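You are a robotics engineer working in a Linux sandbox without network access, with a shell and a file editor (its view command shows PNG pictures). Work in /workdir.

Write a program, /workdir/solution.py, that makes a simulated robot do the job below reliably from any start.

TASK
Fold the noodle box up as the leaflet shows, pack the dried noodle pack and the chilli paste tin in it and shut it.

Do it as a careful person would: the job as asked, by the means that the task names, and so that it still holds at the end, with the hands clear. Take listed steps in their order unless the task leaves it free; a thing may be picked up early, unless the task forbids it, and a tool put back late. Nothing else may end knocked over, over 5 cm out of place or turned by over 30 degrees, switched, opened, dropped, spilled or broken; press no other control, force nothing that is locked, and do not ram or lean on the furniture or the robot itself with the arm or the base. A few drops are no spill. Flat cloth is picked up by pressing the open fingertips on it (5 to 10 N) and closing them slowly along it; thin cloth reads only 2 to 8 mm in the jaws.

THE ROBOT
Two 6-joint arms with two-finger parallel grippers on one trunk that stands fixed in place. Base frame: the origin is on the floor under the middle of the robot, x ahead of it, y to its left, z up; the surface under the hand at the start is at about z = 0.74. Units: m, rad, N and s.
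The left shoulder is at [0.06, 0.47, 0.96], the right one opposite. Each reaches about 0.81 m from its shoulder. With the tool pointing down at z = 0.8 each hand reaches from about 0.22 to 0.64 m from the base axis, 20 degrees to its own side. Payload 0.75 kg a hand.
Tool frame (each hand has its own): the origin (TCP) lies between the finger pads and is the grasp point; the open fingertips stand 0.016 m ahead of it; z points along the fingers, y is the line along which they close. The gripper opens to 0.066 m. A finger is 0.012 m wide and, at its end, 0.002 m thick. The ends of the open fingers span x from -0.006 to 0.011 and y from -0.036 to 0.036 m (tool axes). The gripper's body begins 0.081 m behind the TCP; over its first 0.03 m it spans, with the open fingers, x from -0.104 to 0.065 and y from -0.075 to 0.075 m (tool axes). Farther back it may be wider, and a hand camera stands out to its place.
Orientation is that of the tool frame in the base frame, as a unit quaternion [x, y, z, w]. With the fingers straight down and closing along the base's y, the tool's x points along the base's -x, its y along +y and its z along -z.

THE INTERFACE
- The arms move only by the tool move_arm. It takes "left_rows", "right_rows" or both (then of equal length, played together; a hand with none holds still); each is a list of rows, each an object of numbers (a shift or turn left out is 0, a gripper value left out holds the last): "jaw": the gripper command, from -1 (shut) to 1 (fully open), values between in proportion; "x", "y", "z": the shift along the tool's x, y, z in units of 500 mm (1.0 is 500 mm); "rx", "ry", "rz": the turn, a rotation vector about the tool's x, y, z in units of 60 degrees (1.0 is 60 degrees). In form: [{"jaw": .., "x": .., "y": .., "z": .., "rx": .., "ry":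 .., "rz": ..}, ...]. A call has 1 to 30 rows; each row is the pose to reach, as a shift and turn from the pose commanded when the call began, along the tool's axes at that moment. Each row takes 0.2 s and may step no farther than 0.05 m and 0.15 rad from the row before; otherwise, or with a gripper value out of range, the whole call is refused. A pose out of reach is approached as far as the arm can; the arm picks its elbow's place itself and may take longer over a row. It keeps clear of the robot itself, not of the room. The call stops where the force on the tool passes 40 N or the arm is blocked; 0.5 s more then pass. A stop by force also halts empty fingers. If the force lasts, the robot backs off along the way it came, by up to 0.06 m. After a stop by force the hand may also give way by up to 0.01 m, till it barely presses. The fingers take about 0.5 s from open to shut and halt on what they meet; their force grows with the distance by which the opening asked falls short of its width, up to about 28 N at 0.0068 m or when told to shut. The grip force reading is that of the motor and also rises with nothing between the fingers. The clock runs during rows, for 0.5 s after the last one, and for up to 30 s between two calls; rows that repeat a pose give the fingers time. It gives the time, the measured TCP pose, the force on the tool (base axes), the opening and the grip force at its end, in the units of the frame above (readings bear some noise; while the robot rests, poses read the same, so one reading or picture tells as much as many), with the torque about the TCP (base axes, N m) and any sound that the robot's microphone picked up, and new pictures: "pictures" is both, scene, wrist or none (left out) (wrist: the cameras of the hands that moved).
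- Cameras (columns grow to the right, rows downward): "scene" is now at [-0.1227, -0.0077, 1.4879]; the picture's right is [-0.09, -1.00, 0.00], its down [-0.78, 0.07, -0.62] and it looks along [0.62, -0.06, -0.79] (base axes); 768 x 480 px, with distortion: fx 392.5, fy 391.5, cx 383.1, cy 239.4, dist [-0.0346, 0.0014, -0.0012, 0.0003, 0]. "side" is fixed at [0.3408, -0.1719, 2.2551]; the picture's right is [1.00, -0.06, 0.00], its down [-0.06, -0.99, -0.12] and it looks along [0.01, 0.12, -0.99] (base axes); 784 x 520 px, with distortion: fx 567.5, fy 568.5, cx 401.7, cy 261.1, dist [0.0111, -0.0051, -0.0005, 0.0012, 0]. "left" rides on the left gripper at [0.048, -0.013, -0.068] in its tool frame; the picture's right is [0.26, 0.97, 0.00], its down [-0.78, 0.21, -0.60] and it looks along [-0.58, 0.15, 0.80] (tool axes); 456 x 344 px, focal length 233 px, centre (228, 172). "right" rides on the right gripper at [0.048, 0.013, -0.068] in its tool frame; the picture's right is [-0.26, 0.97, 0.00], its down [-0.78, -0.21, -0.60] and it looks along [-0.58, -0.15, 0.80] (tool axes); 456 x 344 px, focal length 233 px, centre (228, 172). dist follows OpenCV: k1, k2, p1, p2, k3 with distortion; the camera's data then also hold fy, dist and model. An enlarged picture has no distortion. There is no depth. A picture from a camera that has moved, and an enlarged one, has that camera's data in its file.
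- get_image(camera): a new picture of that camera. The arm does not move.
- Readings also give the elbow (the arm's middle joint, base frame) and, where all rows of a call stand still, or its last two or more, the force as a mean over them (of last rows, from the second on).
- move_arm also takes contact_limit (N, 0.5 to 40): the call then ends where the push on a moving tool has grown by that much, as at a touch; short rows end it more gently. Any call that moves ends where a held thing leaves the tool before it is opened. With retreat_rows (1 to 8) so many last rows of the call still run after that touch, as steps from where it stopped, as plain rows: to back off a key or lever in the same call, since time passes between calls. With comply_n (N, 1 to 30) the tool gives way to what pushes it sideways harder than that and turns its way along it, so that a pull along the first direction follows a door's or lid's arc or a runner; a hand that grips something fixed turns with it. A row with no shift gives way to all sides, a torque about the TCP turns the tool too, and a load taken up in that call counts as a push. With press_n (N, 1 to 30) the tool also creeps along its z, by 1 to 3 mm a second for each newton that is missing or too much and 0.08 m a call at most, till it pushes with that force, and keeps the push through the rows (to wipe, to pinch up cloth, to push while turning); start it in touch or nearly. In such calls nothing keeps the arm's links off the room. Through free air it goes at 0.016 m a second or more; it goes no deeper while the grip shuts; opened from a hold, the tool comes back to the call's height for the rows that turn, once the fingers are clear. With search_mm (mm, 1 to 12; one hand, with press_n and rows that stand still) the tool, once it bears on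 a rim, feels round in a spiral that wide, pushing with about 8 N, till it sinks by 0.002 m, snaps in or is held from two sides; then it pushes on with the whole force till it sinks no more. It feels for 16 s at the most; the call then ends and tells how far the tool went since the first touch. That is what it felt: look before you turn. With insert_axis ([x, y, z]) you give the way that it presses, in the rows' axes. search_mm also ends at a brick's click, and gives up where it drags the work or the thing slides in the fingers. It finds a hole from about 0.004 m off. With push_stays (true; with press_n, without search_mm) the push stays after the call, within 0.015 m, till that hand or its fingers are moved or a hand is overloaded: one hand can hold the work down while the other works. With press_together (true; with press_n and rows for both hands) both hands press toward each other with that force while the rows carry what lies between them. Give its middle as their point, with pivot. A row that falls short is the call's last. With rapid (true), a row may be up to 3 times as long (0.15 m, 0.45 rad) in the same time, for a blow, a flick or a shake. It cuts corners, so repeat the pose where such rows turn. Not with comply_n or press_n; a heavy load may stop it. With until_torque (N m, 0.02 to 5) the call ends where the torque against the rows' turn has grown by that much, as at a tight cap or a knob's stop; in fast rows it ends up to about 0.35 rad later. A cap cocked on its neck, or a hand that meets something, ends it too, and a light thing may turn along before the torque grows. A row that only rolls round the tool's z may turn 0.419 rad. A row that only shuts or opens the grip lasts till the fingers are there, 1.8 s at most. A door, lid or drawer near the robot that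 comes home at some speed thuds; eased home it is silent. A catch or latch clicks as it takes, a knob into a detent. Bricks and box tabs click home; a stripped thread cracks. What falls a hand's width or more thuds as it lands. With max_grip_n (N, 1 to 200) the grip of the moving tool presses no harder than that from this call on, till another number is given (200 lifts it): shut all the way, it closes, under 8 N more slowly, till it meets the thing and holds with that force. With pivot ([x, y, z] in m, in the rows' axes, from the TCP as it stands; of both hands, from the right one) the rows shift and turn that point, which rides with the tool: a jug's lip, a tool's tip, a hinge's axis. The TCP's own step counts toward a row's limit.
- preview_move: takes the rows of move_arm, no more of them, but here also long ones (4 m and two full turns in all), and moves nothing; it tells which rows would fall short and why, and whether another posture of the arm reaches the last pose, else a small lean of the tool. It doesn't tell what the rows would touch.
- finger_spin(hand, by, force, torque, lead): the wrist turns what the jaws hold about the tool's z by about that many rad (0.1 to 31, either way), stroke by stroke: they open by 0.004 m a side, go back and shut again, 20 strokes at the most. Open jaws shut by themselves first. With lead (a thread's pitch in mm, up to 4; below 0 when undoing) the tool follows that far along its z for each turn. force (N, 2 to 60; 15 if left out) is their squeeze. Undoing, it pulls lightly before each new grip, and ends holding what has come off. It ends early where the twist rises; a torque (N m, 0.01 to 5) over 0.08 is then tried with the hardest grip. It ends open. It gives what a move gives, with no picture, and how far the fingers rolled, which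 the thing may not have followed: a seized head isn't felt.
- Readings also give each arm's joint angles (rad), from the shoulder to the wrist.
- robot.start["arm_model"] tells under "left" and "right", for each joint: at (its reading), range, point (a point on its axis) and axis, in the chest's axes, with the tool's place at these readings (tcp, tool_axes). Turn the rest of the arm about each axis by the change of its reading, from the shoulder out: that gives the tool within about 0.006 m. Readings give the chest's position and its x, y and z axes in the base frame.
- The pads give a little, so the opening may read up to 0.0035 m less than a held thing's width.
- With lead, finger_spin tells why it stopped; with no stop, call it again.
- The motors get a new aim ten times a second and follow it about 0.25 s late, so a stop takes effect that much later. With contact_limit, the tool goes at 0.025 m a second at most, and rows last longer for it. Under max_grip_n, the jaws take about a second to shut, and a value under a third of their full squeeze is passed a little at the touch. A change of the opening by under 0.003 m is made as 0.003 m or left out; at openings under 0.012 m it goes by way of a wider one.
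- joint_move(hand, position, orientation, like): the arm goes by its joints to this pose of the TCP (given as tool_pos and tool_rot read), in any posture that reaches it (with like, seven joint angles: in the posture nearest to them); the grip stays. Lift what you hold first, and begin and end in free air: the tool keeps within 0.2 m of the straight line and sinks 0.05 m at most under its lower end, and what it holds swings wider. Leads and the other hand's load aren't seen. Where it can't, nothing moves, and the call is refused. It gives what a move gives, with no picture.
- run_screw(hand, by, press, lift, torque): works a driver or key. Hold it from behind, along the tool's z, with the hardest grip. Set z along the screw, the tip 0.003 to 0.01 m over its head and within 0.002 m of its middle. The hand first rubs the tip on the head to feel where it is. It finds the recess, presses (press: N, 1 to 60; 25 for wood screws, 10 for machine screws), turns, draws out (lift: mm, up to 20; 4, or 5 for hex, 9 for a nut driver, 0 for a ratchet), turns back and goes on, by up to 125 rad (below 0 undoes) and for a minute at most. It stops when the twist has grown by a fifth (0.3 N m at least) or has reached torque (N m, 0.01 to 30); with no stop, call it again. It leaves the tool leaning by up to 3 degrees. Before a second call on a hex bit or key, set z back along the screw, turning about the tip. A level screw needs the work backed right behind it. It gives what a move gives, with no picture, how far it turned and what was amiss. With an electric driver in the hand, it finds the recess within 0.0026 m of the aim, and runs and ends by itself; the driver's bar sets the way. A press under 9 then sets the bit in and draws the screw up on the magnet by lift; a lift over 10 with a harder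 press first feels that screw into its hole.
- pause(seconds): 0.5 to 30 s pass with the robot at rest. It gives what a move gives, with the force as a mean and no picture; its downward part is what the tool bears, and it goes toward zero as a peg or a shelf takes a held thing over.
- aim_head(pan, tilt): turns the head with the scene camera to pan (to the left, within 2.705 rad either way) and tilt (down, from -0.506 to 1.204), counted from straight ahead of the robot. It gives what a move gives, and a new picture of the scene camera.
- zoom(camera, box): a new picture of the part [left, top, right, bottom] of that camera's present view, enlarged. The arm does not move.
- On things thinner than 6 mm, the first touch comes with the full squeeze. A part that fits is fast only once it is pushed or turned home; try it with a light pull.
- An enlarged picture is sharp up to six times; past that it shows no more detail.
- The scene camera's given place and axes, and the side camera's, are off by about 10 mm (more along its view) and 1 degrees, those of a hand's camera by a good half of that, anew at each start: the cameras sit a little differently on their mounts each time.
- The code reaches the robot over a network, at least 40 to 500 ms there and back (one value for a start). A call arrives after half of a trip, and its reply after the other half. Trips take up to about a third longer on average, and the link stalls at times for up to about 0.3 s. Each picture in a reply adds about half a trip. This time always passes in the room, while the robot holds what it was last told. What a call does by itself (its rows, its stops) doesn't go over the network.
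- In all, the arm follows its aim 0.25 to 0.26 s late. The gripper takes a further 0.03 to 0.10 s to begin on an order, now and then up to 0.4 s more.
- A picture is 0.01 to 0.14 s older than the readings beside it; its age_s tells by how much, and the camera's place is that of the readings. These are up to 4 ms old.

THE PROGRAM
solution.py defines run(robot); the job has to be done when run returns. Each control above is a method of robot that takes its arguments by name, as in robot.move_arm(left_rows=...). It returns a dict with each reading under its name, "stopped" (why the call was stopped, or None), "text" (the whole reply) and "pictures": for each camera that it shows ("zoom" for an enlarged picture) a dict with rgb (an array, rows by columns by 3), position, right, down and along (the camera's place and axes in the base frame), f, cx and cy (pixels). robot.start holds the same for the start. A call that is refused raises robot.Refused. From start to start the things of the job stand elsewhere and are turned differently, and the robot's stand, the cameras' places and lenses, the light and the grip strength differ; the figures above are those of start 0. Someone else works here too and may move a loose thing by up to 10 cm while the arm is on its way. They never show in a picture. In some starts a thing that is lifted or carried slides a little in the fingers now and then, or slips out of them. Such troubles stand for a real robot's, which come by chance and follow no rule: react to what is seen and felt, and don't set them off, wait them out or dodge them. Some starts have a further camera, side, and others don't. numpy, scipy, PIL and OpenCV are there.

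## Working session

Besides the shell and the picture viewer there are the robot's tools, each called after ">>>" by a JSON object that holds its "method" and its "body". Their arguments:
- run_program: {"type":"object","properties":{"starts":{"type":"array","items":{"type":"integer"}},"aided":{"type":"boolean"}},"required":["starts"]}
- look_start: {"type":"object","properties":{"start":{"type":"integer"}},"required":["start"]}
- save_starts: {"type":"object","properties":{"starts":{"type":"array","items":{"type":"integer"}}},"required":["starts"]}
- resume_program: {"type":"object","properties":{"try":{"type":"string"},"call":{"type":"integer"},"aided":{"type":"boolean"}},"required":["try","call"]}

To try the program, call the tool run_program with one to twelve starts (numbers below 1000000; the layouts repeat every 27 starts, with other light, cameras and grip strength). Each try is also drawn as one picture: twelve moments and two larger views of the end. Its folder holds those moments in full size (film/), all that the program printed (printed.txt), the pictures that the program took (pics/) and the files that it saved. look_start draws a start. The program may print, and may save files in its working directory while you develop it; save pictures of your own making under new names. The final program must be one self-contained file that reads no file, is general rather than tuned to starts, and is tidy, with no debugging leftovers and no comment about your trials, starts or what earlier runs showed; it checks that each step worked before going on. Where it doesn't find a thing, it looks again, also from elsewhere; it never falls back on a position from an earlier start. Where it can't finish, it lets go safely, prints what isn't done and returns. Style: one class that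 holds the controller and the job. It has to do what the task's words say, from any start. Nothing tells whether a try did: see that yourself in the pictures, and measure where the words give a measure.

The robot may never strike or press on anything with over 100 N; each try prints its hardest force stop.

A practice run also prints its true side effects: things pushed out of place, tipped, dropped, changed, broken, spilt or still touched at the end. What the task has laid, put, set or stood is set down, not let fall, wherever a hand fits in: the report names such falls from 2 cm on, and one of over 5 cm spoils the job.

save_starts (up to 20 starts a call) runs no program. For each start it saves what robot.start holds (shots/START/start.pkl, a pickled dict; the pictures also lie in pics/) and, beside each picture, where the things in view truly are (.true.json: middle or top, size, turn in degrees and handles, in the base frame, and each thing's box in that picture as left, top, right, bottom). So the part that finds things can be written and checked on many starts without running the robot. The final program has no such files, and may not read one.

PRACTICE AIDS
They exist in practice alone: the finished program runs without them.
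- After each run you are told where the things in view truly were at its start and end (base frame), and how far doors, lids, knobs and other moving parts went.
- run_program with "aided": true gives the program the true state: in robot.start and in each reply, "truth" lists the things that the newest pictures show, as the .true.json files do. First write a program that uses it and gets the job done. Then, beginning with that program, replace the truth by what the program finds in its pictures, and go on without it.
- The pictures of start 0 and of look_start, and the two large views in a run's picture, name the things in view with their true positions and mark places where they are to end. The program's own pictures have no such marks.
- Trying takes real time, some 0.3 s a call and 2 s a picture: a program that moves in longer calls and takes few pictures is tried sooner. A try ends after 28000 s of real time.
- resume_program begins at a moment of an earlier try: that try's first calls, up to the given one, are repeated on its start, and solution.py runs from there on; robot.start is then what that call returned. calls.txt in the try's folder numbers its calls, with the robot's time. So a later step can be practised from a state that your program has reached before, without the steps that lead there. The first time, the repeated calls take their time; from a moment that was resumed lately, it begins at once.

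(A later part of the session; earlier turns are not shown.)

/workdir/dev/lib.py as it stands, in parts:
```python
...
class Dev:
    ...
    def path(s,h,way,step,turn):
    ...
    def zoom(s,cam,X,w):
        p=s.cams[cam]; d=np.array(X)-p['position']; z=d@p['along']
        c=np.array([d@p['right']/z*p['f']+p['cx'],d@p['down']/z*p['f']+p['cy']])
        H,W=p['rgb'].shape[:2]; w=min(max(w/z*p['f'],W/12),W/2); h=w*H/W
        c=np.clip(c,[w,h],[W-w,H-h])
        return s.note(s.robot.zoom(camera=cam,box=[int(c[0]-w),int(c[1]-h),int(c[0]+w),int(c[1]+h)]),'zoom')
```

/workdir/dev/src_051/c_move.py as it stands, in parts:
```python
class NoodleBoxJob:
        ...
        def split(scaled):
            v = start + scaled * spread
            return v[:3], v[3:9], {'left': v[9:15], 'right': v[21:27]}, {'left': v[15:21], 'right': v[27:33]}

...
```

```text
truly, at the start (base frame, m): noodle box middle [0.375, -0.042, 0.741], turned -171.0 degrees; dried noodle pack middle [0.363, 0.346, 0.749], turned 82.0 degrees; noodle box inside top [0.375, -0.045, 0.742], turned -171.0 degrees; chilli paste tin middle [0.397, -0.331, 0.75], turned -90.0 degrees; noodle box inner wall middle [0.35, 0.118, 0.741], turned to -0.0 degrees (shut 90.0, open 0.0); noodle box wall top middle [0.355, 0.084, 0.741], turned to -0.0 degrees (shut 90.0, open 0.0); noodle box front wall middle [0.36, 0.049, 0.741], turned to 0.0 degrees (shut 90.0, open 0.0); noodle box right front ear middle [0.241, 0.024, 0.741], turned to -0.0 degrees (shut 90.0, open 0.0); noodle box left front ear middle [0.482, 0.062, 0.741], turned to -0.0 degrees (shut 90.0, open 0.0); noodle box right back ear middle [0.259, -0.136, 0.741], turned to 0.0 degrees (shut 90.0, open 0.0); noodle box back wall middle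 [0.39, -0.134, 0.741], turned to 0.0 degrees (shut 90.0, open 0.0); noodle box right side middle [0.254, -0.061, 0.741], turned to 0.0 degrees (shut 90.0, open 0.0); noodle box lid middle [0.404, -0.224, 0.741], turned to 0.0 degrees (shut 90.0, open 0.0); noodle box left side middle [0.496, -0.023, 0.741], turned to -0.0 degrees (shut 90.0, open 0.0); noodle box lid tongue middle [0.415, -0.294, 0.741], turned to -0.0 degrees (shut 90.0, open 0.0); noodle box left back ear middle [0.514, -0.096, 0.741], turned to 0.0 degrees (shut 90.0, open 0.0)
truly, at the end (base frame, m): noodle box middle [0.408, 0.02, 0.741], turned 178.0 degrees; dried noodle pack middle [0.409, -0.013, 0.751], turned -2.0 degrees; noodle box inside top [0.408, 0.018, 0.742], turned 178.0 degrees; chilli paste tin middle [0.389, 0.048, 0.75], turned 151.0 degrees; noodle box wall top middle [0.41, 0.078, 0.803], turned to 91.2 degrees (shut 90.0, open 0.0); noodle box lid tongue middle [0.41, 0.078, 0.793], turned to 81.5 degrees (shut 90.0, open 0.0); noodle box right front ear middle [0.347, 0.082, 0.772], turned to 90.2 degrees (shut 90.0, open 0.0); noodle box front wall middle [0.411, 0.082, 0.772], turned to 89.2 degrees (shut 90.0, open 0.0); noodle box inner wall middle [0.41, 0.075, 0.772], turned to 90.0 degrees (shut 90.0, open 0.0); noodle box left front ear middle [0.474, 0.077, 0.772], turned to 90.1 degrees (shut 90.0, open 0.0)
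truly, parts that move: noodle box inner wall turns from 90 (shut) to 0 (open) degrees: -0 at the start, -2.5 to 101.7 on the way, 90 at the end; noodle box wall top turns from 90 (shut) to 0 (open) degrees: -0 at the start, -0.1 to 102.2 on the way, 91.2 at the end; noodle box front wall turns from 90 (shut) to 0 (open) degrees: 0 at the start, -0.1 to 90.5 on the way, 89.2 at the end; noodle box right front ear turns from 90 (shut) to 0 (open) degrees: -0 at the start, -9 to 149.1 on the way, 90.2 at the end; noodle box left front ear turns from 90 (shut) to 0 (open) degrees: -0 at the start, -12.1 to 149.2 on the way, 90.1 at the end; noodle box right back ear turns from 90 (shut) to 0 (open) degrees: 0 at the start, -3.9 to 144.2 on the way, 89.8 at the end; noodle box back wall turns from 90 (shut) to 0 (open) degrees: 0 at the start, -0.6 to 90.5 on the way, 90.3 at the end; noodle box right side turns from 90 (shut) to 0 (open) degrees: 0 at the start, 0 to 145.4 on the way, 89.2 at the end
While clearing the work place: a move was stopped: stopped in row 6 (left hand): the held thing left the tool; the commanded pose is now the measured one
The box is folded, packed and shut.

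start 170: the program ran to its end; ended at 808 s after 344 calls; force stops 0; side effects: none; picture: runs/065_start170/film.png
truly, at the start (base frame, m): noodle box middle [0.436, 0.047, 0.741], turned 173.0 degrees; dried noodle pack middle [0.568, 0.292, 0.749], turned -54.0 degrees; noodle box inside top [0.435, 0.044, 0.742], turned 173.0 degrees; chilli paste tin middle [0.317, -0.319, 0.748], turned -157.0 degrees; noodle box right front ear middle [0.325, 0.147, 0.741], turned to -0.0 degrees (shut 90.0, open 0.0); noodle box front wall middle [0.447, 0.138, 0.741], turned to -0.0 degrees (shut 90.0, open 0.0); noodle box wall top middle [0.451, 0.173, 0.741], turned to -0.0 degrees (shut 90.0, open 0.0); noodle box inner wall middle [0.455, 0.207, 0.741], turned to -0.0 degrees (shut 90.0, open 0.0); noodle box right side middle [0.314, 0.061, 0.741], turned to 0.0 degrees (shut 90.0, open 0.0); noodle box left front ear middle [0.567, 0.118, 0.741], turned to -0.0 degrees (shut 90.0, open 0.0); noodle box right back ear middle [0.299, -0.012, 0.741], turned to 0.0 degrees (shut 90.0, open 0.0); noodle box back wall middle [0.425, -0.046, 0.741], turned to -0.0 degrees (shut 90.0, open 0.0); noodle box left side middle [0.557, 0.032, 0.741], turned to 0.0 degrees (shut 90.0, open 0.0); noodle box lid middle [0.414, -0.136, 0.741], turned to 0.0 degrees (shut 90.0, open 0.0); noodle box left back ear middle [0.555, -0.043, 0.741], turned to 0.0 degrees (shut 90.0, open 0.0); noodle box lid tongue middle [0.406, -0.206, 0.741], turned to 0.0 degrees (shut 90.0, open 0.0)
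truly, at the end (base frame, m): noodle box middle [0.407, 0.024, 0.741], turned 180.0 degrees; dried noodle pack middle [0.409, -0.007, 0.751], turned 0.0 degrees; noodle box inside top [0.407, 0.021, 0.742], turned 180.0 degrees; chilli paste tin middle [0.382, 0.051, 0.75], turned 81.0 degrees; noodle box wall top middle [0.408, 0.082, 0.803], turned to 90.3 degrees (shut 90.0, open 0.0); noodle box lid tongue middle [0.408, 0.082, 0.793], turned to 81.7 degrees (shut 90.0, open 0.0); noodle box right front ear middle [0.344, 0.083, 0.772], turned to 91.5 degrees (shut 90.0, open 0.0); noodle box front wall middle [0.408, 0.086, 0.772], turned to 89.1 degrees (shut 90.0, open 0.0); noodle box inner wall middle [0.408, 0.078, 0.772], turned to 90.9 degrees (shut 90.0, open 0.0); noodle box left front ear middle [0.472, 0.081, 0.772], turned to 91.7 degrees (shut 90.0, open 0.0)
truly, parts that move: noodle box right front ear turns from 90 (shut) to 0 (open) degrees: -0 at the start, -7.4 to 148.6 on the way, 91.5 at the end; noodle box front wall turns from 90 (shut) to 0 (open) degrees: -0 at the start, -0.1 to 90.4 on the way, 89.1 at the end; noodle box wall top turns from 90 (shut) to 0 (open) degrees: -0 at the start, -0 to 102 on the way, 90.3 at the end; noodle box inner wall turns from 90 (shut) to 0 (open) degrees: -0 at the start, -0.1 to 96.2 on the way, 90.9 at the end; noodle box right side turns from 90 (shut) to 0 (open) degrees: 0 at the start, 0 to 144.7 on the way, 89 at the end; noodle box left front ear turns from 90 (shut) to 0 (open) degrees: -0 at the start, -12.9 to 149.9 on the way, 91.7 at the end; noodle box right back ear turns from 90 (shut) to 0 (open) degrees: 0 at the start, 0 to 148.5 on the way, 90.3 at the end; noodle box back wall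 turns from 90 (shut) to 0 (open) degrees: -0 at the start, -0.7 to 90.6 on the way, 90.4 at the end
The box is folded, packed and shut.

start 171: the program ran to its end; ended at 878 s after 363 calls; force stops 0; side effects: none; picture: runs/065_start171/film.png
truly, at the start (base frame, m): noodle box middle [0.455, 0.039, 0.741], turned 180.0 degrees; dried noodle pack middle [0.473, 0.302, 0.749], turned -168.0 degrees; noodle box inside top [0.455, 0.036, 0.742], turned 180.0 degrees; chilli paste tin middle [0.54, -0.267, 0.748], turned -127.0 degrees; noodle box right front ear middle [0.333, 0.126, 0.741], turned to -0.0 degrees (shut 90.0, open 0.0); noodle box inner wall middle [0.456, 0.201, 0.741], turned to -0.0 degrees (shut 90.0, open 0.0); noodle box wall top middle [0.455, 0.166, 0.741], turned to -0.0 degrees (shut 90.0, open 0.0); noodle box front wall middle [0.455, 0.131, 0.741], turned to -0.0 degrees (shut 90.0, open 0.0); noodle box right side middle [0.332, 0.039, 0.741], turned to 0.0 degrees (shut 90.0, open 0.0); noodle box left front ear middle [0.577, 0.124, 0.741], turned to -0.0 degrees (shut 90.0, open 0.0); noodle box right back ear middle [0.325, -0.035, 0.741], turned to 0.0 degrees (shut 90.0, open 0.0); noodle box lid middle [0.453, -0.145, 0.741], turned to 0.0 degrees (shut 90.0, open 0.0); noodle box left side middle [0.577, 0.038, 0.741], turned to 0.0 degrees (shut 90.0, open 0.0); noodle box lid tongue middle [0.453, -0.216, 0.741], turned to 0.0 degrees (shut 90.0, open 0.0); noodle box back wall middle [0.454, -0.055, 0.741], turned to -0.0 degrees (shut 90.0, open 0.0); noodle box left back ear middle [0.583, -0.037, 0.741], turned to 0.0 degrees (shut 90.0, open 0.0)
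truly, at the end (base frame, m): noodle box middle [0.409, 0.018, 0.741], turned 178.0 degrees; dried noodle pack middle [0.409, -0.015, 0.751], turned -2.0 degrees; noodle box inside top [0.409, 0.015, 0.742], turned 178.0 degrees; chilli paste tin middle [0.385, 0.045, 0.75], turned 113.0 degrees; noodle box wall top middle [0.411, 0.076, 0.803], turned to 91.2 degrees (shut 90.0, open 0.0); noodle box lid tongue middle [0.411, 0.076, 0.793], turned to 81.6 degrees (shut 90.0, open 0.0); noodle box right front ear middle [0.347, 0.079, 0.772], turned to 89.6 degrees (shut 90.0, open 0.0); noodle box front wall middle [0.411, 0.08, 0.772], turned to 89.2 degrees (shut 90.0, open 0.0); noodle box inner wall middle [0.411, 0.072, 0.772], turned to 90.0 degrees (shut 90.0, open 0.0); noodle box left front ear middle [0.475, 0.075, 0.772], turned to 89.5 degrees (shut 90.0, open 0.0)
truly, parts that move: noodle box right front ear turns from 90 (shut) to 0 (open) degrees: -0 at the start, -9.6 to 149.3 on the way, 89.6 at the end; noodle box inner wall turns from 90 (shut) to 0 (open) degrees: -0 at the start, -0.1 to 95.5 on the way, 90 at the end; noodle box wall top turns from 90 (shut) to 0 (open) degrees: -0 at the start, -0 to 102 on the way, 91.2 at the end; noodle box front wall turns from 90 (shut) to 0 (open) degrees: -0 at the start, -0.1 to 90.4 on the way, 89.2 at the end; noodle box right side turns from 90 (shut) to 0 (open) degrees: 0 at the start, 0 to 145.8 on the way, 89.1 at the end; noodle box left front ear turns from 90 (shut) to 0 (open) degrees: -0 at the start, -14 to 149.4 on the way, 89.5 at the end; noodle box right back ear turns from 90 (shut) to 0 (open) degrees: 0 at the start, 0 to 145.4 on the way, 89.9 at the end; noodle box lid turns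 from 90 (shut) to 0 (open) degrees: 0 at the start, -0.1 to 89.9 on the way, 89.9 at the end
The box is folded, packed and shut.

start 172: the program ran to its end; ended at 804 s after 349 calls; force stops 0; side effects: none; picture: runs/065_start172/film.png
truly, at the start (base frame, m): noodle box middle [0.377, 0.103, 0.741], turned -179.0 degrees; dried noodle pack middle [0.547, 0.346, 0.749], turned -39.0 degrees; noodle box inside top [0.377, 0.1, 0.742], turned -179.0 degrees; chilli paste tin middle [0.409, -0.337, 0.748], turned 180.0 degrees; noodle box lid middle [0.381, -0.081, 0.741], turned to 0.0 degrees (shut 90.0, open 0.0); noodle box lid tongue middle [0.383, -0.152, 0.741], turned to 0.0 degrees (shut 90.0, open 0.0); noodle box back wall middle [0.379, 0.01, 0.741], turned to -0.0 degrees (shut 90.0, open 0.0); noodle box right back ear middle [0.249, 0.025, 0.741], turned to 0.0 degrees (shut 90.0, open 0.0); noodle box wall top middle [0.373, 0.23, 0.741], turned to -0.0 degrees (shut 90.0, open 0.0); noodle box inner wall middle [0.372, 0.265, 0.741], turned to -0.0 degrees (shut 90.0, open 0.0); noodle box front wall middle [0.374, 0.195, 0.741], turned to -0.0 degrees (shut 90.0, open 0.0); noodle box left back ear middle [0.507, 0.031, 0.741], turned to 0.0 degrees (shut 90.0, open 0.0); noodle box right side middle [0.254, 0.1, 0.741], turned to 0.0 degrees (shut 90.0, open 0.0); noodle box right front ear middle [0.253, 0.186, 0.741], turned to -0.0 degrees (shut 90.0, open 0.0); noodle box left front ear middle [0.496, 0.192, 0.741], turned to -0.0 degrees (shut 90.0, open 0.0); noodle box left side middle [0.499, 0.106, 0.741], turned to 0.0 degrees (shut 90.0, open 0.0)
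truly, at the end (base frame, m): noodle box middle [0.417, 0.02, 0.741], turned 178.0 degrees; dried noodle pack middle [0.418, -0.013, 0.751], turned -1.0 degrees; noodle box inside top [0.417, 0.017, 0.742], turned 178.0 degrees; chilli paste tin middle [0.392, 0.046, 0.75], turned 74.0 degrees; noodle box wall top middle [0.418, 0.078, 0.803], turned to 91.6 degrees (shut 90.0, open 0.0); noodle box lid tongue middle [0.418, 0.077, 0.793], turned to 81.5 degrees (shut 90.0, open 0.0); noodle box right front ear middle [0.354, 0.08, 0.772], turned to 89.6 degrees (shut 90.0, open 0.0); noodle box front wall middle [0.418, 0.081, 0.772], turned to 89.2 degrees (shut 90.0, open 0.0); noodle box inner wall middle [0.418, 0.074, 0.772], turned to 89.6 degrees (shut 90.0, open 0.0); noodle box left front ear middle [0.482, 0.077, 0.772], turned to 89.6 degrees (shut 90.0, open 0.0); noodle box right back ear middle [0.34, -0.037, 0.779], turned to 89.9 degrees (shut 90.0, open 0.0)
truly, parts that move: noodle box lid turns from 90 (shut) to 0 (open) degrees: 0 at the start, -0.1 to 89.9 on the way, 89.9 at the end; noodle box lid tongue turns from 90 (shut) to 0 (open) degrees: 0 at the start, 0 to 115 on the way, 81.5 at the end; noodle box back wall turns from 90 (shut) to 0 (open) degrees: -0 at the start, -0.6 to 90.5 on the way, 90.3 at the end; noodle box right back ear turns from 90 (shut) to 0 (open) degrees: 0 at the start, -0.1 to 145.5 on the way, 89.9 at the end; noodle box wall top turns from 90 (shut) to 0 (open) degrees: -0 at the start, -0 to 102.2 on the way, 91.6 at the end; noodle box inner wall turns from 90 (shut) to 0 (open) degrees: -0 at the start, -0 to 95.2 on the way, 89.6 at the end; noodle box front wall turns from 90 (shut) to 0 (open) degrees: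 -0 at the start, -0.1 to 90.4 on the way, 89.2 at the end; noodle box left back ear turns from 90 (shut) to 0 (open) degrees: 0 at the start, -3.4 to 151.2 on the way, 89.9 at the end
The box is folded, packed and shut.

start 173: the program ran to its end; ended at 899 s after 373 calls; force stops 0; side effects: none; picture: runs/065_start173/film.png
truly, at the start (base frame, m): noodle box middle [0.37, 0.105, 0.741], turned -155.0 degrees; dried noodle pack middle [0.365, 0.444, 0.749], turned -118.0 degrees; noodle box inside top [0.371, 0.103, 0.742], turned -155.0 degrees; chilli paste tin middle [0.518, -0.339, 0.748], turned -59.0 degrees; noodle box inner wall middle [0.301, 0.252, 0.741], turned to -0.0 degrees (shut 90.0, open 0.0); noodle box wall top middle [0.316, 0.221, 0.741], turned to -0.0 degrees (shut 90.0, open 0.0); noodle box front wall middle [0.331, 0.189, 0.741], turned to -0.0 degrees (shut 90.0, open 0.0); noodle box left front ear middle [0.444, 0.235, 0.741], turned to -0.0 degrees (shut 90.0, open 0.0); noodle box right back ear middle [0.285, -0.017, 0.741], turned to 0.0 degrees (shut 90.0, open 0.0); noodle box left side middle [0.48, 0.157, 0.741], turned to 0.0 degrees (shut 90.0, open 0.0); noodle box right front ear middle [0.223, 0.132, 0.741], turned to -0.0 degrees (shut 90.0, open 0.0); noodle box right side middle [0.259, 0.054, 0.741], turned to 0.0 degrees (shut 90.0, open 0.0); noodle box back wall middle [0.409, 0.021, 0.741], turned to -0.0 degrees (shut 90.0, open 0.0); noodle box lid middle [0.448, -0.061, 0.741], turned to 0.0 degrees (shut 90.0, open 0.0); noodle box lid tongue middle [0.478, -0.125, 0.741], turned to 0.0 degrees (shut 90.0, open 0.0); noodle box left back ear middle [0.518, 0.092, 0.741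], turned to 0.0 degrees (shut 90.0, open 0.0)
truly, at the end (base frame, m): noodle box middle [0.407, 0.029, 0.741], turned 178.0 degrees; dried noodle pack middle [0.406, -0.003, 0.751], turned -3.0 degrees; noodle box inside top [0.407, 0.027, 0.742], turned 178.0 degrees; chilli paste tin middle [0.384, 0.056, 0.75], turned 171.0 degrees; noodle box wall top middle [0.409, 0.087, 0.803], turned to 92.3 degrees (shut 90.0, open 0.0); noodle box lid tongue middle [0.409, 0.087, 0.793], turned to 81.3 degrees (shut 90.0, open 0.0); noodle box right front ear middle [0.345, 0.091, 0.772], turned to 89.9 degrees (shut 90.0, open 0.0); noodle box front wall middle [0.409, 0.091, 0.772], turned to 89.3 degrees (shut 90.0, open 0.0); noodle box inner wall middle [0.409, 0.084, 0.772], turned to 88.9 degrees (shut 90.0, open 0.0); noodle box left front ear middle [0.473, 0.086, 0.772], turned to 89.9 degrees (shut 90.0, open 0.0)
truly, parts that move: noodle box inner wall turns from 90 (shut) to 0 (open) degrees: -0 at the start, -0.1 to 104.2 on the way, 88.9 at the end; noodle box wall top turns from 90 (shut) to 0 (open) degrees: -0 at the start, -0 to 102 on the way, 92.3 at the end; noodle box front wall turns from 90 (shut) to 0 (open) degrees: -0 at the start, -0.4 to 90.4 on the way, 89.3 at the end; noodle box left front ear turns from 90 (shut) to 0 (open) degrees: -0 at the start, -13.5 to 148.5 on the way, 89.9 at the end; noodle box right back ear turns from 90 (shut) to 0 (open) degrees: 0 at the start, 0 to 146.8 on the way, 89.6 at the end; noodle box left side turns from 90 (shut) to 0 (open) degrees: 0 at the start, 0 to 147.6 on the way, 89.3 at the end; noodle box right front ear turns from 90 (shut) to 0 (open) degrees: -0 at the start, -8.5 to 149.1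 on the way, 89.9 at the end; noodle box right side turns from 90 (shut) to 0 (open) degrees: 0 at the start, 0 to 145.2 on the way, 89.3 at the end
While clearing the work place: the chilli paste tin is not where it was seen
The box is folded, packed and shut.

start 174: the program ran to its end; ended at 900 s after 369 calls; force stops 0; side effects: none; picture: runs/065_start174/film.png
truly, at the start (base frame, m): noodle box middle [0.439, 0.017, 0.741], turned 155.0 degrees; dried noodle pack middle [0.506, 0.382, 0.749], turned 132.0 degrees; noodle box inside top [0.438, 0.015, 0.742], turned 155.0 degrees; chilli paste tin middle [0.406, -0.31, 0.748], turned -167.0 degrees; noodle box lid middle [0.36, -0.149, 0.741], turned to 0.0 degrees (shut 90.0, open 0.0); noodle box lid tongue middle [0.329, -0.213, 0.741], turned to 0.0 degrees (shut 90.0, open 0.0); noodle box back wall middle [0.399, -0.067, 0.741], turned to -0.0 degrees (shut 90.0, open 0.0); noodle box right front ear middle [0.366, 0.148, 0.741], turned to -0.0 degrees (shut 90.0, open 0.0); noodle box right side middle [0.329, 0.07, 0.741], turned to 0.0 degrees (shut 90.0, open 0.0); noodle box right back ear middle [0.29, 0.005, 0.741], turned to 0.0 degrees (shut 90.0, open 0.0); noodle box front wall middle [0.479, 0.101, 0.741], turned to -0.0 degrees (shut 90.0, open 0.0); noodle box left back ear middle [0.523, -0.106, 0.741], turned to 0.0 degrees (shut 90.0, open 0.0); noodle box wall top middle [0.494, 0.132, 0.741], turned to -0.0 degrees (shut 90.0, open 0.0); noodle box inner wall middle [0.509, 0.163, 0.741], turned to -0.0 degrees (shut 90.0, open 0.0); noodle box left side middle [0.549, -0.035, 0.741], turned to 0.0 degrees (shut 90.0, open 0.0); noodle box left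 front ear middle [0.586, 0.043, 0.741], turned to -0.0 degrees (shut 90.0, open 0.0)
truly, at the end (base frame, m): noodle box middle [0.408, 0.026, 0.741], turned 179.0 degrees; dried noodle pack middle [0.406, -0.004, 0.751], turned 179.0 degrees; noodle box inside top [0.408, 0.023, 0.742], turned 179.0 degrees; chilli paste tin middle [0.384, 0.051, 0.75], turned 70.0 degrees; noodle box wall top middle [0.409, 0.084, 0.803], turned to 89.8 degrees (shut 90.0, open 0.0); noodle box lid tongue middle [0.409, 0.084, 0.793], turned to 81.7 degrees (shut 90.0, open 0.0); noodle box right front ear middle [0.345, 0.086, 0.772], turned to 91.5 degrees (shut 90.0, open 0.0); noodle box front wall middle [0.409, 0.088, 0.772], turned to 89.2 degrees (shut 90.0, open 0.0); noodle box inner wall middle [0.409, 0.081, 0.772], turned to 91.4 degrees (shut 90.0, open 0.0); noodle box left front ear middle [0.473, 0.083, 0.772], turned to 91.5 degrees (shut 90.0, open 0.0)
truly, parts that move: noodle box lid turns from 90 (shut) to 0 (open) degrees: 0 at the start, -0.1 to 89.8 on the way, 89.8 at the end; noodle box lid tongue turns from 90 (shut) to 0 (open) degrees: 0 at the start, 0 to 115 on the way, 81.7 at the end; noodle box back wall turns from 90 (shut) to 0 (open) degrees: -0 at the start, -0.7 to 90.5 on the way, 90.4 at the end; noodle box right front ear turns from 90 (shut) to 0 (open) degrees: -0 at the start, -4.1 to 149.1 on the way, 91.5 at the end; noodle box right side turns from 90 (shut) to 0 (open) degrees: 0 at the start, 0 to 141.5 on the way, 89 at the end; noodle box right back ear turns from 90 (shut) to 0 (open) degrees: 0 at the start, -0.7 to 145.4 on the way, 89.9 at the end; noodle box front wall turns from 90 (shut) to 0 (open) degrees: -0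 at the start, -0.1 to 90.4 on the way, 89.2 at the end; noodle box left back ear turns from 90 (shut) to 0 (open) degrees: 0 at the start, -3.4 to 146.8 on the way, 89.9 at the end
While packing the noodles: the dried noodle pack is not where it was seen
The box is folded, packed and shut.
```

```bash
cd /workdir && cp solution.py dev/solution_065.py && cat > tools/ends.py <<'E'
import sys,glob,cv2,numpy as np
run=sys.argv[1]
ims=[]
for d in sorted(glob.glob(f'runs/{run}_start*')):
    f=sorted(glob.glob(d+'/pics/*zoom.png'))[-1]
    im=cv2.resize(cv2.imread(f),(400,250),interpolation=cv2.INTER_AREA)
    cv2.putText(im,d.split('start')[1],(5,20),0,0.7,(0,0,255),2)
    ims.append(im)
while len(ims)%4: ims.append(ims[0]*0)
cv2.imwrite(f'tmp/ends_{run}.png',np.vstack([np.hstack(ims[i:i+4]) for i in range(0,len(ims),4)]))
E
python3 tools/ends.py 065; ls runs/065_start169; for s in 169 173 174; do echo == $s; cat runs/065_start$s/printed.txt; done; sed -n 75,125p runs/065_start169/calls.txt | cut -c1-220
```

```text
calls.txt
film
film.png
pics
printed.txt
solution.py
== 169
While clearing the work place: a move was stopped: stopped in row 6 (left hand): the held thing left the tool; the commanded pose is now the measured one
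The box is folded, packed and shut.
== 173
While clearing the work place: the chilli paste tin is not where it was seen
The box is folded, packed and shut.
== 174
While packing the noodles: the dried noodle pack is not where it was seen
The box is folded, packed and shut.
75 90.6 s pause
76 90.7 s get_image
77 92.9 s joint_move
78 94.0 s pause
79 94.0 s get_image
80 96.9 s joint_move
81 97.0 s zoom
82 109.8 s get_image
83 109.9 s zoom
84 110.3 s get_image
85 115.3 s move_arm
86 115.4 s get_image
87 117.0 s move_arm
88 118.6 s move_arm
89 118.7 s get_image
90 120.6 s move_arm
91 123.5 s move_arm
92 126.0 s move_arm
93 128.2 s move_arm
94 129.2 s move_arm
95 130.8 s joint_move
96 130.9 s zoom
97 131.3 s zoom
98 131.7 s get_image
99 137.0 s move_arm
100 137.0 s get_image
101 138.7 s move_arm
102 140.3 s move_arm
103 140.3 s get_image
104 142.2 s move_arm
105 145.2 s move_arm
106 150.2 s move_arm
107 150.2 s get_image
108 154.7 s move_arm
109 156.9 s move_arm
110 159.4 s move_arm
111 159.4 s get_image
112 159.7 s get_image
113 163.4 s move_arm
114 163.5 s get_image
115 165.1 s move_arm
116 166.7 s move_arm
117 166.8 s get_image
118 168.6 s move_arm
119 171.0 s move_arm
120 173.8 s move_arm
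121 173.9 s get_image
122 178.3 s move_arm
123 180.3 s move_arm
124 182.7 s move_arm
125 182.8 s get_image
```

View /workdir/tmp/ends_065.png

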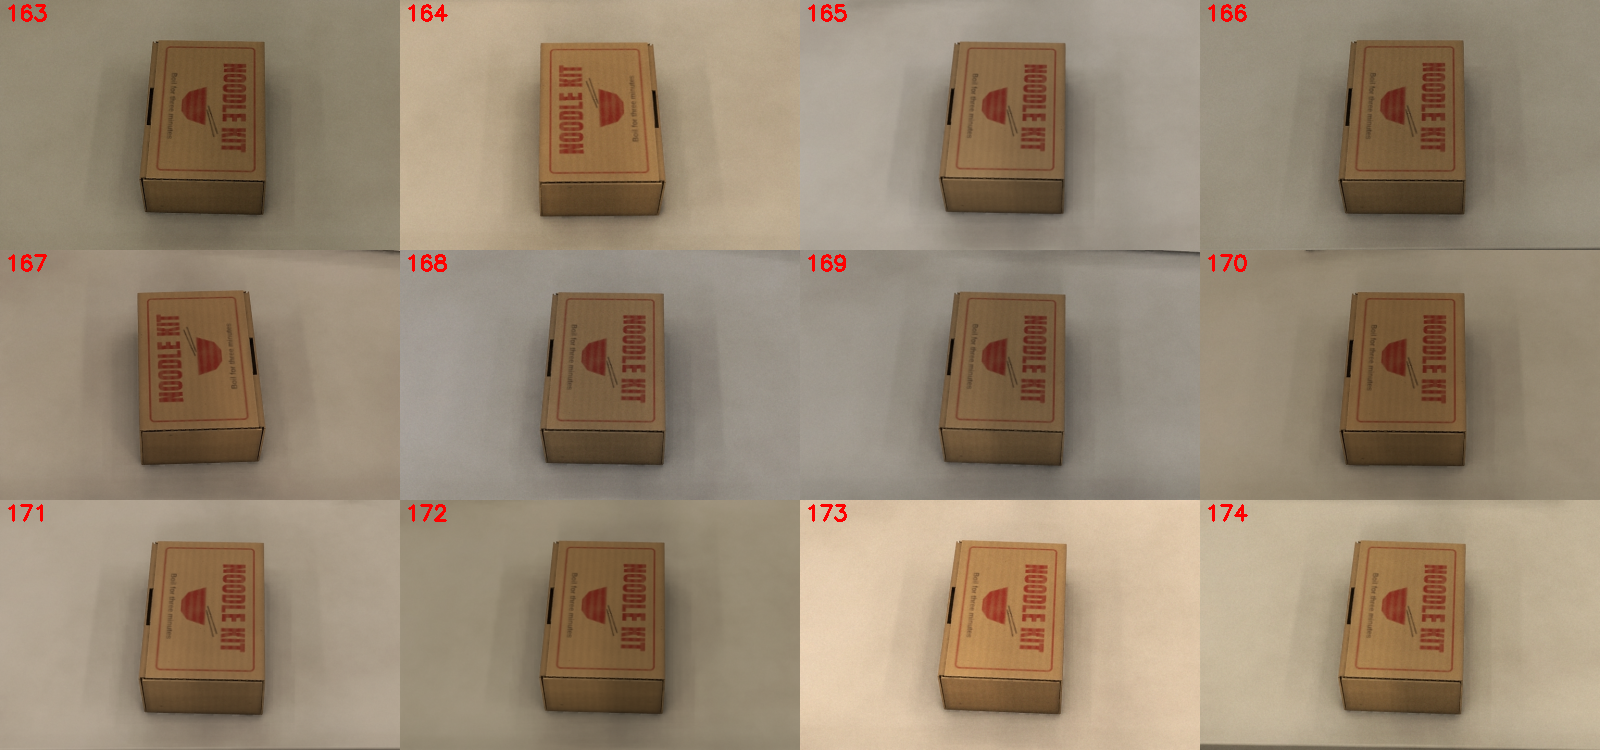

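```bash
cd /workdir && ls runs/065_start169/pics | sed -n 25,45p | tr '\n' ' '; echo; ls runs/065_start173/pics | sed -n 25,55p | tr '\n' ' '; echo; ls runs/065_start174/pics | tail -45 | tr '\n' ' '; echo; ls runs/065_start174/pics | grep -v json | tail -45 | tr '\n' ' '
```

```text
026_left.json 026_left.png 030_left.json 030_left.png 033_left.json 033_left.png 037_left.json 037_left.png 040_left.json 040_left.png 044_left.json 044_left.png 048_left.json 048_left.png 050_right.json 050_right.png 054_right.json 054_right.png 057_right.json 057_right.png 061_right.json 
026_left.json 026_left.png 030_left.json 030_left.png 034_left.json 034_left.png 038_left.json 038_left.png 041_left.json 041_left.png 045_left.json 045_left.png 048_left.json 048_left.png 051_right.json 051_right.png 055_right.json 055_right.png 058_right.json 058_right.png 062_right.json 062_right.png 065_right.json 065_right.png 069_right.json 069_right.png 073_right.json 073_right.png 076_right.json 076_right.png 080_right.json 
359_scene.png 360_scene.json 360_scene.png 361_zoom.json 361_zoom.png 363_left.json 363_left.png 365_left.json 365_left.png 368_left.json 368_left.png 372_left.json 372_left.png 376_zoom.json 376_zoom.png 377_scene.json 377_scene.png 378_scene.json 378_scene.png 379_scene.json 379_scene.png 380_scene.json 380_scene.png 381_zoom.json 381_zoom.png 383_right.json 383_right.png 386_right.json 386_right.png 391_right.json 391_right.png 395_zoom.json 395_zoom.png 396_scene.json 396_scene.png 398_zoom.json 398_zoom.png 403_zoom.json 403_zoom.png 408_zoom.json 408_zoom.png 415_zoom.json 415_zoom.png 416_zoom.json 416_zoom.png 
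236_zoom.png 241_zoom.png 243_zoom.png 246_zoom.png 253_zoom.png 260_zoom.png 264_zoom.png 268_zoom.png 293_zoom.png 307_zoom.png 311_zoom.png 324_zoom.png 334_zoom.png 338_scene.png 340_zoom.png 345_zoom.png 346_scene.png 347_zoom.png 349_left.png 351_left.png 354_left.png 358_zoom.png 359_scene.png 360_scene.png 361_zoom.png 363_left.png 365_left.png 368_left.png 372_left.png 376_zoom.png 377_scene.png 378_scene.png 379_scene.png 380_scene.png 381_zoom.png 383_right.png 386_right.png 391_right.png 395_zoom.png 396_scene.png 398_zoom.png 403_zoom.png 408_zoom.png 415_zoom.png 416_zoom.png 
```

```bash
cd /workdir && ls runs/065_start169/pics | grep png | sed -n 28,40p | tr '\n' ' '; echo; ls runs/065_start173/pics | grep png | sed -n 28,48p | tr '\n' ' '; python3 - <<'E'
import cv2,numpy as np,glob,os
def row(d,fs):
    out=[]
    for f in fs:
        im=cv2.resize(cv2.imread(f),(300,210),interpolation=cv2.INTER_AREA)
        cv2.putText(im,d+' '+os.path.basename(f)[:-4],(5,18),0,0.55,(0,0,255),2)
        out.append(im)
    while len(out)<6: out.append(out[0]*0)
    return np.hstack(out)
P=lambda s:sorted(glob.glob(f'runs/065_start{s}/pics/*.png'))
a=[f for f in P(169) if 84<=int(os.path.basename(f)[:3])][:12]
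b=[f for f in P(173) if 84<=int(os.path.basename(f)[:3])][:18]
c=[f for f in P(174) if 346<=int(os.path.basename(f)[:3])<=360 and 'zoom' not in f][:6]
cv2.imwrite('tmp/retries.png',np.vstack([row('169',a[:6]),row('169',a[6:]),row('173',b[:6]),row('173',b[6:12]),row('173',b[12:]),row('174',c)]))
E
```

```text
078_right.png 082_right.png 085_right.png 089_right.png 092_right.png 095_zoom.png 096_scene.png 097_zoom.png 098_scene.png 100_left.png 104_left.png 113_zoom.png 114_zoom.png 
080_right.png 084_right.png 087_right.png 091_right.png 094_right.png 097_zoom.png 098_scene.png 099_zoom.png 100_scene.png 101_scene.png 103_right.png 107_right.png 112_zoom.png 113_zoom.png 114_scene.png 115_scene.png 117_right.png 121_right.png 126_right.png 131_scene.png 132_zoom.png 
```

View /workdir/tmp/retries.png

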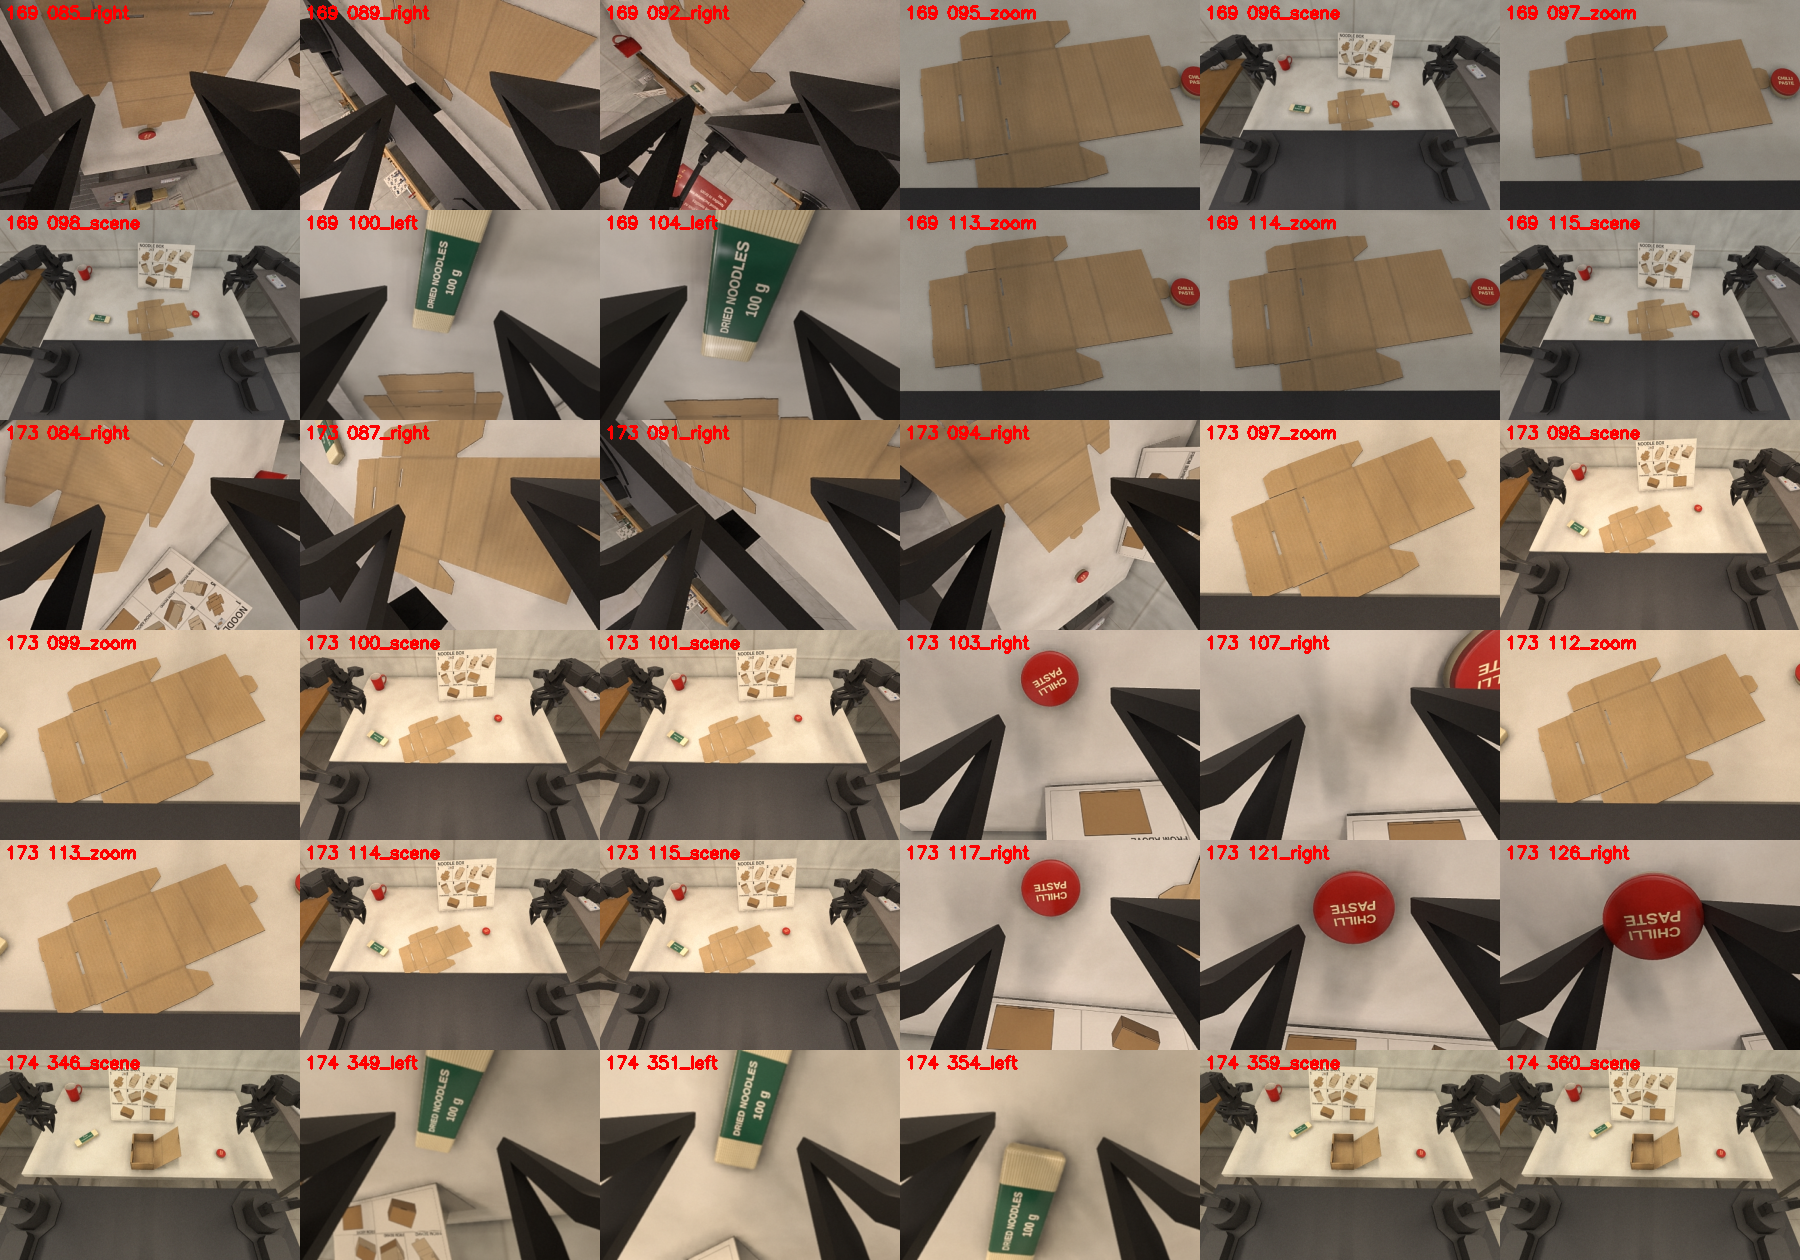

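>>> {"method": "run_program", "body": {"starts": [175,176,177,178,179,180,181,182,183,184,185,186]}}

```text
start 175: the program ran to its end; ended at 994 s after 390 calls; force stops 0; side effects: none; picture: runs/066_start175/film.png
truly, at the start (base frame, m): noodle box middle [0.374, -0.02, 0.741], turned 148.0 degrees; dried noodle pack middle [0.47, 0.297, 0.749], turned 125.0 degrees; noodle box inside top [0.373, -0.023, 0.742], turned 148.0 degrees; chilli paste tin middle [0.509, -0.357, 0.748], turned 71.0 degrees; noodle box right front ear middle [0.317, 0.117, 0.741], turned to -0.0 degrees (shut 90.0, open 0.0); noodle box right side middle [0.271, 0.045, 0.741], turned to 0.0 degrees (shut 90.0, open 0.0); noodle box front wall middle [0.424, 0.058, 0.741], turned to -0.0 degrees (shut 90.0, open 0.0); noodle box wall top middle [0.442, 0.087, 0.741], turned to -0.0 degrees (shut 90.0, open 0.0); noodle box inner wall middle [0.461, 0.117, 0.741], turned to -0.0 degrees (shut 90.0, open 0.0); noodle box right back ear middle [0.225, -0.015, 0.741], turned to 0.0 degrees (shut 90.0, open 0.0); noodle box left back ear middle [0.444, -0.152, 0.741], turned to 0.0 degrees (shut 90.0, open 0.0); noodle box lid middle [0.276, -0.176, 0.741], turned to 0.0 degrees (shut 90.0, open 0.0); noodle box back wall middle [0.325, -0.1, 0.741], turned to -0.0 degrees (shut 90.0, open 0.0); noodle box lid tongue middle [0.239, -0.236, 0.741], turned to 0.0 degrees (shut 90.0, open 0.0); noodle box left side middle [0.478, -0.085, 0.741], turned to 0.0 degrees (shut 90.0, open 0.0); noodle box left front ear middle [0.523, -0.012, 0.741], turned to -0.0 degrees (shut 90.0, open 0.0)
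truly, at the end (base frame, m): noodle box middle [0.405, 0.026, 0.741], turned 179.0 degrees; dried noodle pack middle [0.406, -0.006, 0.751], turned 0.0 degrees; noodle box inside top [0.405, 0.023, 0.742], turned 179.0 degrees; chilli paste tin middle [0.381, 0.052, 0.75], turned -35.0 degrees; noodle box wall top middle [0.405, 0.084, 0.803], turned to 91.4 degrees (shut 90.0, open 0.0); noodle box lid tongue middle [0.405, 0.084, 0.793], turned to 81.6 degrees (shut 90.0, open 0.0); noodle box right front ear middle [0.341, 0.086, 0.772], turned to 89.8 degrees (shut 90.0, open 0.0); noodle box front wall middle [0.406, 0.088, 0.772], turned to 89.2 degrees (shut 90.0, open 0.0); noodle box inner wall middle [0.405, 0.08, 0.772], turned to 89.9 degrees (shut 90.0, open 0.0); noodle box left front ear middle [0.469, 0.084, 0.772], turned to 89.5 degrees (shut 90.0, open 0.0)
truly, parts that move: noodle box right front ear turns from 90 (shut) to 0 (open) degrees: -0 at the start, -6.9 to 147.6 on the way, 89.8 at the end; noodle box right side turns from 90 (shut) to 0 (open) degrees: 0 at the start, 0 to 144.4 on the way, 89.2 at the end; noodle box front wall turns from 90 (shut) to 0 (open) degrees: -0 at the start, -0.3 to 90.4 on the way, 89.2 at the end; noodle box wall top turns from 90 (shut) to 0 (open) degrees: -0 at the start, -0 to 102.1 on the way, 91.4 at the end; noodle box inner wall turns from 90 (shut) to 0 (open) degrees: -0 at the start, -0.1 to 99 on the way, 89.9 at the end; noodle box right back ear turns from 90 (shut) to 0 (open) degrees: 0 at the start, -1.5 to 142.1 on the way, 89.9 at the end; noodle box left back ear turns from 90 (shut) to 0 (open) degrees: 0 at the start, -6.8 to 147 on the way, 89.9 at the end; noodle box lid turns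 from 90 (shut) to 0 (open) degrees: 0 at the start, -0.1 to 89.9 on the way, 89.9 at the end
The box is folded, packed and shut.

start 176: the program ran to its end; ended at 880 s after 369 calls; force stops 0; side effects: none; picture: runs/066_start176/film.png
truly, at the start (base frame, m): noodle box middle [0.347, 0.141, 0.741], turned 150.0 degrees; dried noodle pack middle [0.36, 0.545, 0.749], turned 88.0 degrees; noodle box inside top [0.346, 0.138, 0.742], turned 150.0 degrees; chilli paste tin middle [0.506, -0.306, 0.748], turned 122.0 degrees; noodle box inner wall middle [0.429, 0.28, 0.741], turned to -0.0 degrees (shut 90.0, open 0.0); noodle box wall top middle [0.412, 0.251, 0.741], turned to -0.0 degrees (shut 90.0, open 0.0); noodle box front wall middle [0.394, 0.22, 0.741], turned to -0.0 degrees (shut 90.0, open 0.0); noodle box right front ear middle [0.286, 0.277, 0.741], turned to -0.0 degrees (shut 90.0, open 0.0); noodle box left back ear middle [0.42, 0.011, 0.741], turned to 0.0 degrees (shut 90.0, open 0.0); noodle box lid middle [0.254, -0.018, 0.741], turned to 0.0 degrees (shut 90.0, open 0.0); noodle box left front ear middle [0.496, 0.153, 0.741], turned to -0.0 degrees (shut 90.0, open 0.0); noodle box back wall middle [0.3, 0.06, 0.741], turned to -0.0 degrees (shut 90.0, open 0.0); noodle box lid tongue middle [0.218, -0.079, 0.741], turned to 0.0 degrees (shut 90.0, open 0.0); noodle box right side middle [0.242, 0.203, 0.741], turned to 0.0 degrees (shut 90.0, open 0.0); noodle box left side middle [0.452, 0.079, 0.741], turned to 0.0 degrees (shut 90.0, open 0.0); noodle box right back ear middle [0.198, 0.142, 0.741], turned to 0.0 degrees (shut 90.0, open 0.0)
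truly, at the end (base frame, m): noodle box middle [0.403, 0.018, 0.741], turned 179.0 degrees; dried noodle pack middle [0.404, -0.015, 0.751], turned 179.0 degrees; noodle box inside top [0.403, 0.015, 0.742], turned 179.0 degrees; chilli paste tin middle [0.38, 0.044, 0.75], turned 16.0 degrees; noodle box wall top middle [0.404, 0.076, 0.803], turned to 90.9 degrees (shut 90.0, open 0.0); noodle box lid tongue middle [0.404, 0.076, 0.793], turned to 81.6 degrees (shut 90.0, open 0.0); noodle box right front ear middle [0.34, 0.078, 0.772], turned to 90.7 degrees (shut 90.0, open 0.0); noodle box front wall middle [0.404, 0.08, 0.772], turned to 89.2 degrees (shut 90.0, open 0.0); noodle box inner wall middle [0.404, 0.073, 0.772], turned to 90.4 degrees (shut 90.0, open 0.0); noodle box left front ear middle [0.468, 0.076, 0.772], turned to 89.7 degrees (shut 90.0, open 0.0); noodle box right back ear middle [0.327, -0.039, 0.779], turned to 89.9 degrees (shut 90.0, open 0.0)
truly, parts that move: noodle box inner wall turns from 90 (shut) to 0 (open) degrees: -0 at the start, -0.1 to 99 on the way, 90.4 at the end; noodle box wall top turns from 90 (shut) to 0 (open) degrees: -0 at the start, -0 to 102.1 on the way, 90.9 at the end; noodle box front wall turns from 90 (shut) to 0 (open) degrees: -0 at the start, -0.2 to 90.4 on the way, 89.2 at the end; noodle box right front ear turns from 90 (shut) to 0 (open) degrees: -0 at the start, -9.1 to 149.5 on the way, 90.7 at the end; noodle box left back ear turns from 90 (shut) to 0 (open) degrees: 0 at the start, -8.4 to 150.8 on the way, 89.9 at the end; noodle box lid turns from 90 (shut) to 0 (open) degrees: 0 at the start, -0.1 to 89.9 on the way, 89.9 at the end; noodle box left front ear turns from 90 (shut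) to 0 (open) degrees: -0 at the start, -13.8 to 148.8 on the way, 89.7 at the end; noodle box back wall turns from 90 (shut) to 0 (open) degrees: -0 at the start, -0.7 to 90.5 on the way, 90.3 at the end
The box is folded, packed and shut.

start 177: the program ran to its end; ended at 892 s after 362 calls; force stops 0; side effects: none; picture: runs/066_start177/film.png
truly, at the start (base frame, m): noodle box middle [0.423, 0.042, 0.741], turned -169.0 degrees; dried noodle pack middle [0.34, 0.369, 0.749], turned -112.0 degrees; noodle box inside top [0.424, 0.039, 0.742], turned -169.0 degrees; chilli paste tin middle [0.322, -0.342, 0.748], turned 21.0 degrees; noodle box right back ear middle [0.311, -0.056, 0.741], turned to 0.0 degrees (shut 90.0, open 0.0); noodle box right front ear middle [0.287, 0.103, 0.741], turned to -0.0 degrees (shut 90.0, open 0.0); noodle box front wall middle [0.406, 0.132, 0.741], turned to -0.0 degrees (shut 90.0, open 0.0); noodle box wall top middle [0.399, 0.167, 0.741], turned to -0.0 degrees (shut 90.0, open 0.0); noodle box inner wall middle [0.392, 0.201, 0.741], turned to -0.0 degrees (shut 90.0, open 0.0); noodle box lid middle [0.459, -0.139, 0.741], turned to 0.0 degrees (shut 90.0, open 0.0); noodle box back wall middle [0.442, -0.05, 0.741], turned to -0.0 degrees (shut 90.0, open 0.0); noodle box right side middle [0.304, 0.018, 0.741], turned to 0.0 degrees (shut 90.0, open 0.0); noodle box lid tongue middle [0.473, -0.208, 0.741], turned to 0.0 degrees (shut 90.0, open 0.0); noodle box left front ear middle [0.526, 0.15, 0.741], turned to -0.0 degrees (shut 90.0, open 0.0); noodle box left side middle [0.543, 0.065, 0.741], turned to 0.0 degrees (shut 90.0, open 0.0); noodle box left back ear middle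 [0.564, -0.007, 0.741], turned to 0.0 degrees (shut 90.0, open 0.0)
truly, at the end (base frame, m): noodle box middle [0.415, 0.022, 0.741], turned 179.0 degrees; dried noodle pack middle [0.415, -0.011, 0.751], turned -1.0 degrees; noodle box inside top [0.415, 0.02, 0.742], turned 179.0 degrees; chilli paste tin middle [0.393, 0.049, 0.75], turned -100.0 degrees; noodle box wall top middle [0.416, 0.08, 0.803], turned to 90.6 degrees (shut 90.0, open 0.0); noodle box lid tongue middle [0.416, 0.08, 0.793], turned to 81.6 degrees (shut 90.0, open 0.0); noodle box right front ear middle [0.352, 0.082, 0.772], turned to 91.3 degrees (shut 90.0, open 0.0); noodle box front wall middle [0.416, 0.084, 0.772], turned to 89.2 degrees (shut 90.0, open 0.0); noodle box inner wall middle [0.416, 0.077, 0.772], turned to 90.6 degrees (shut 90.0, open 0.0); noodle box left front ear middle [0.48, 0.079, 0.772], turned to 91.4 degrees (shut 90.0, open 0.0)
truly, parts that move: noodle box right back ear turns from 90 (shut) to 0 (open) degrees: 0 at the start, 0 to 146.3 on the way, 89.9 at the end; noodle box right front ear turns from 90 (shut) to 0 (open) degrees: -0 at the start, -11.2 to 149.1 on the way, 91.3 at the end; noodle box front wall turns from 90 (shut) to 0 (open) degrees: -0 at the start, -0.1 to 90.5 on the way, 89.2 at the end; noodle box wall top turns from 90 (shut) to 0 (open) degrees: -0 at the start, -0 to 102 on the way, 90.6 at the end; noodle box inner wall turns from 90 (shut) to 0 (open) degrees: -0 at the start, -0.1 to 95.7 on the way, 90.6 at the end; noodle box lid turns from 90 (shut) to 0 (open) degrees: 0 at the start, -0.1 to 89.8 on the way, 89.8 at the end; noodle box back wall turns from 90 (shut) to 0 (open) degrees: -0 at the start, -0.6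 to 90.5 on the way, 90.4 at the end; noodle box right side turns from 90 (shut) to 0 (open) degrees: 0 at the start, 0 to 146.5 on the way, 89.1 at the end
The box is folded, packed and shut.

start 178: the program ran to its end; ended at 852 s after 348 calls; force stops 0; side effects: none; picture: runs/066_start178/film.png
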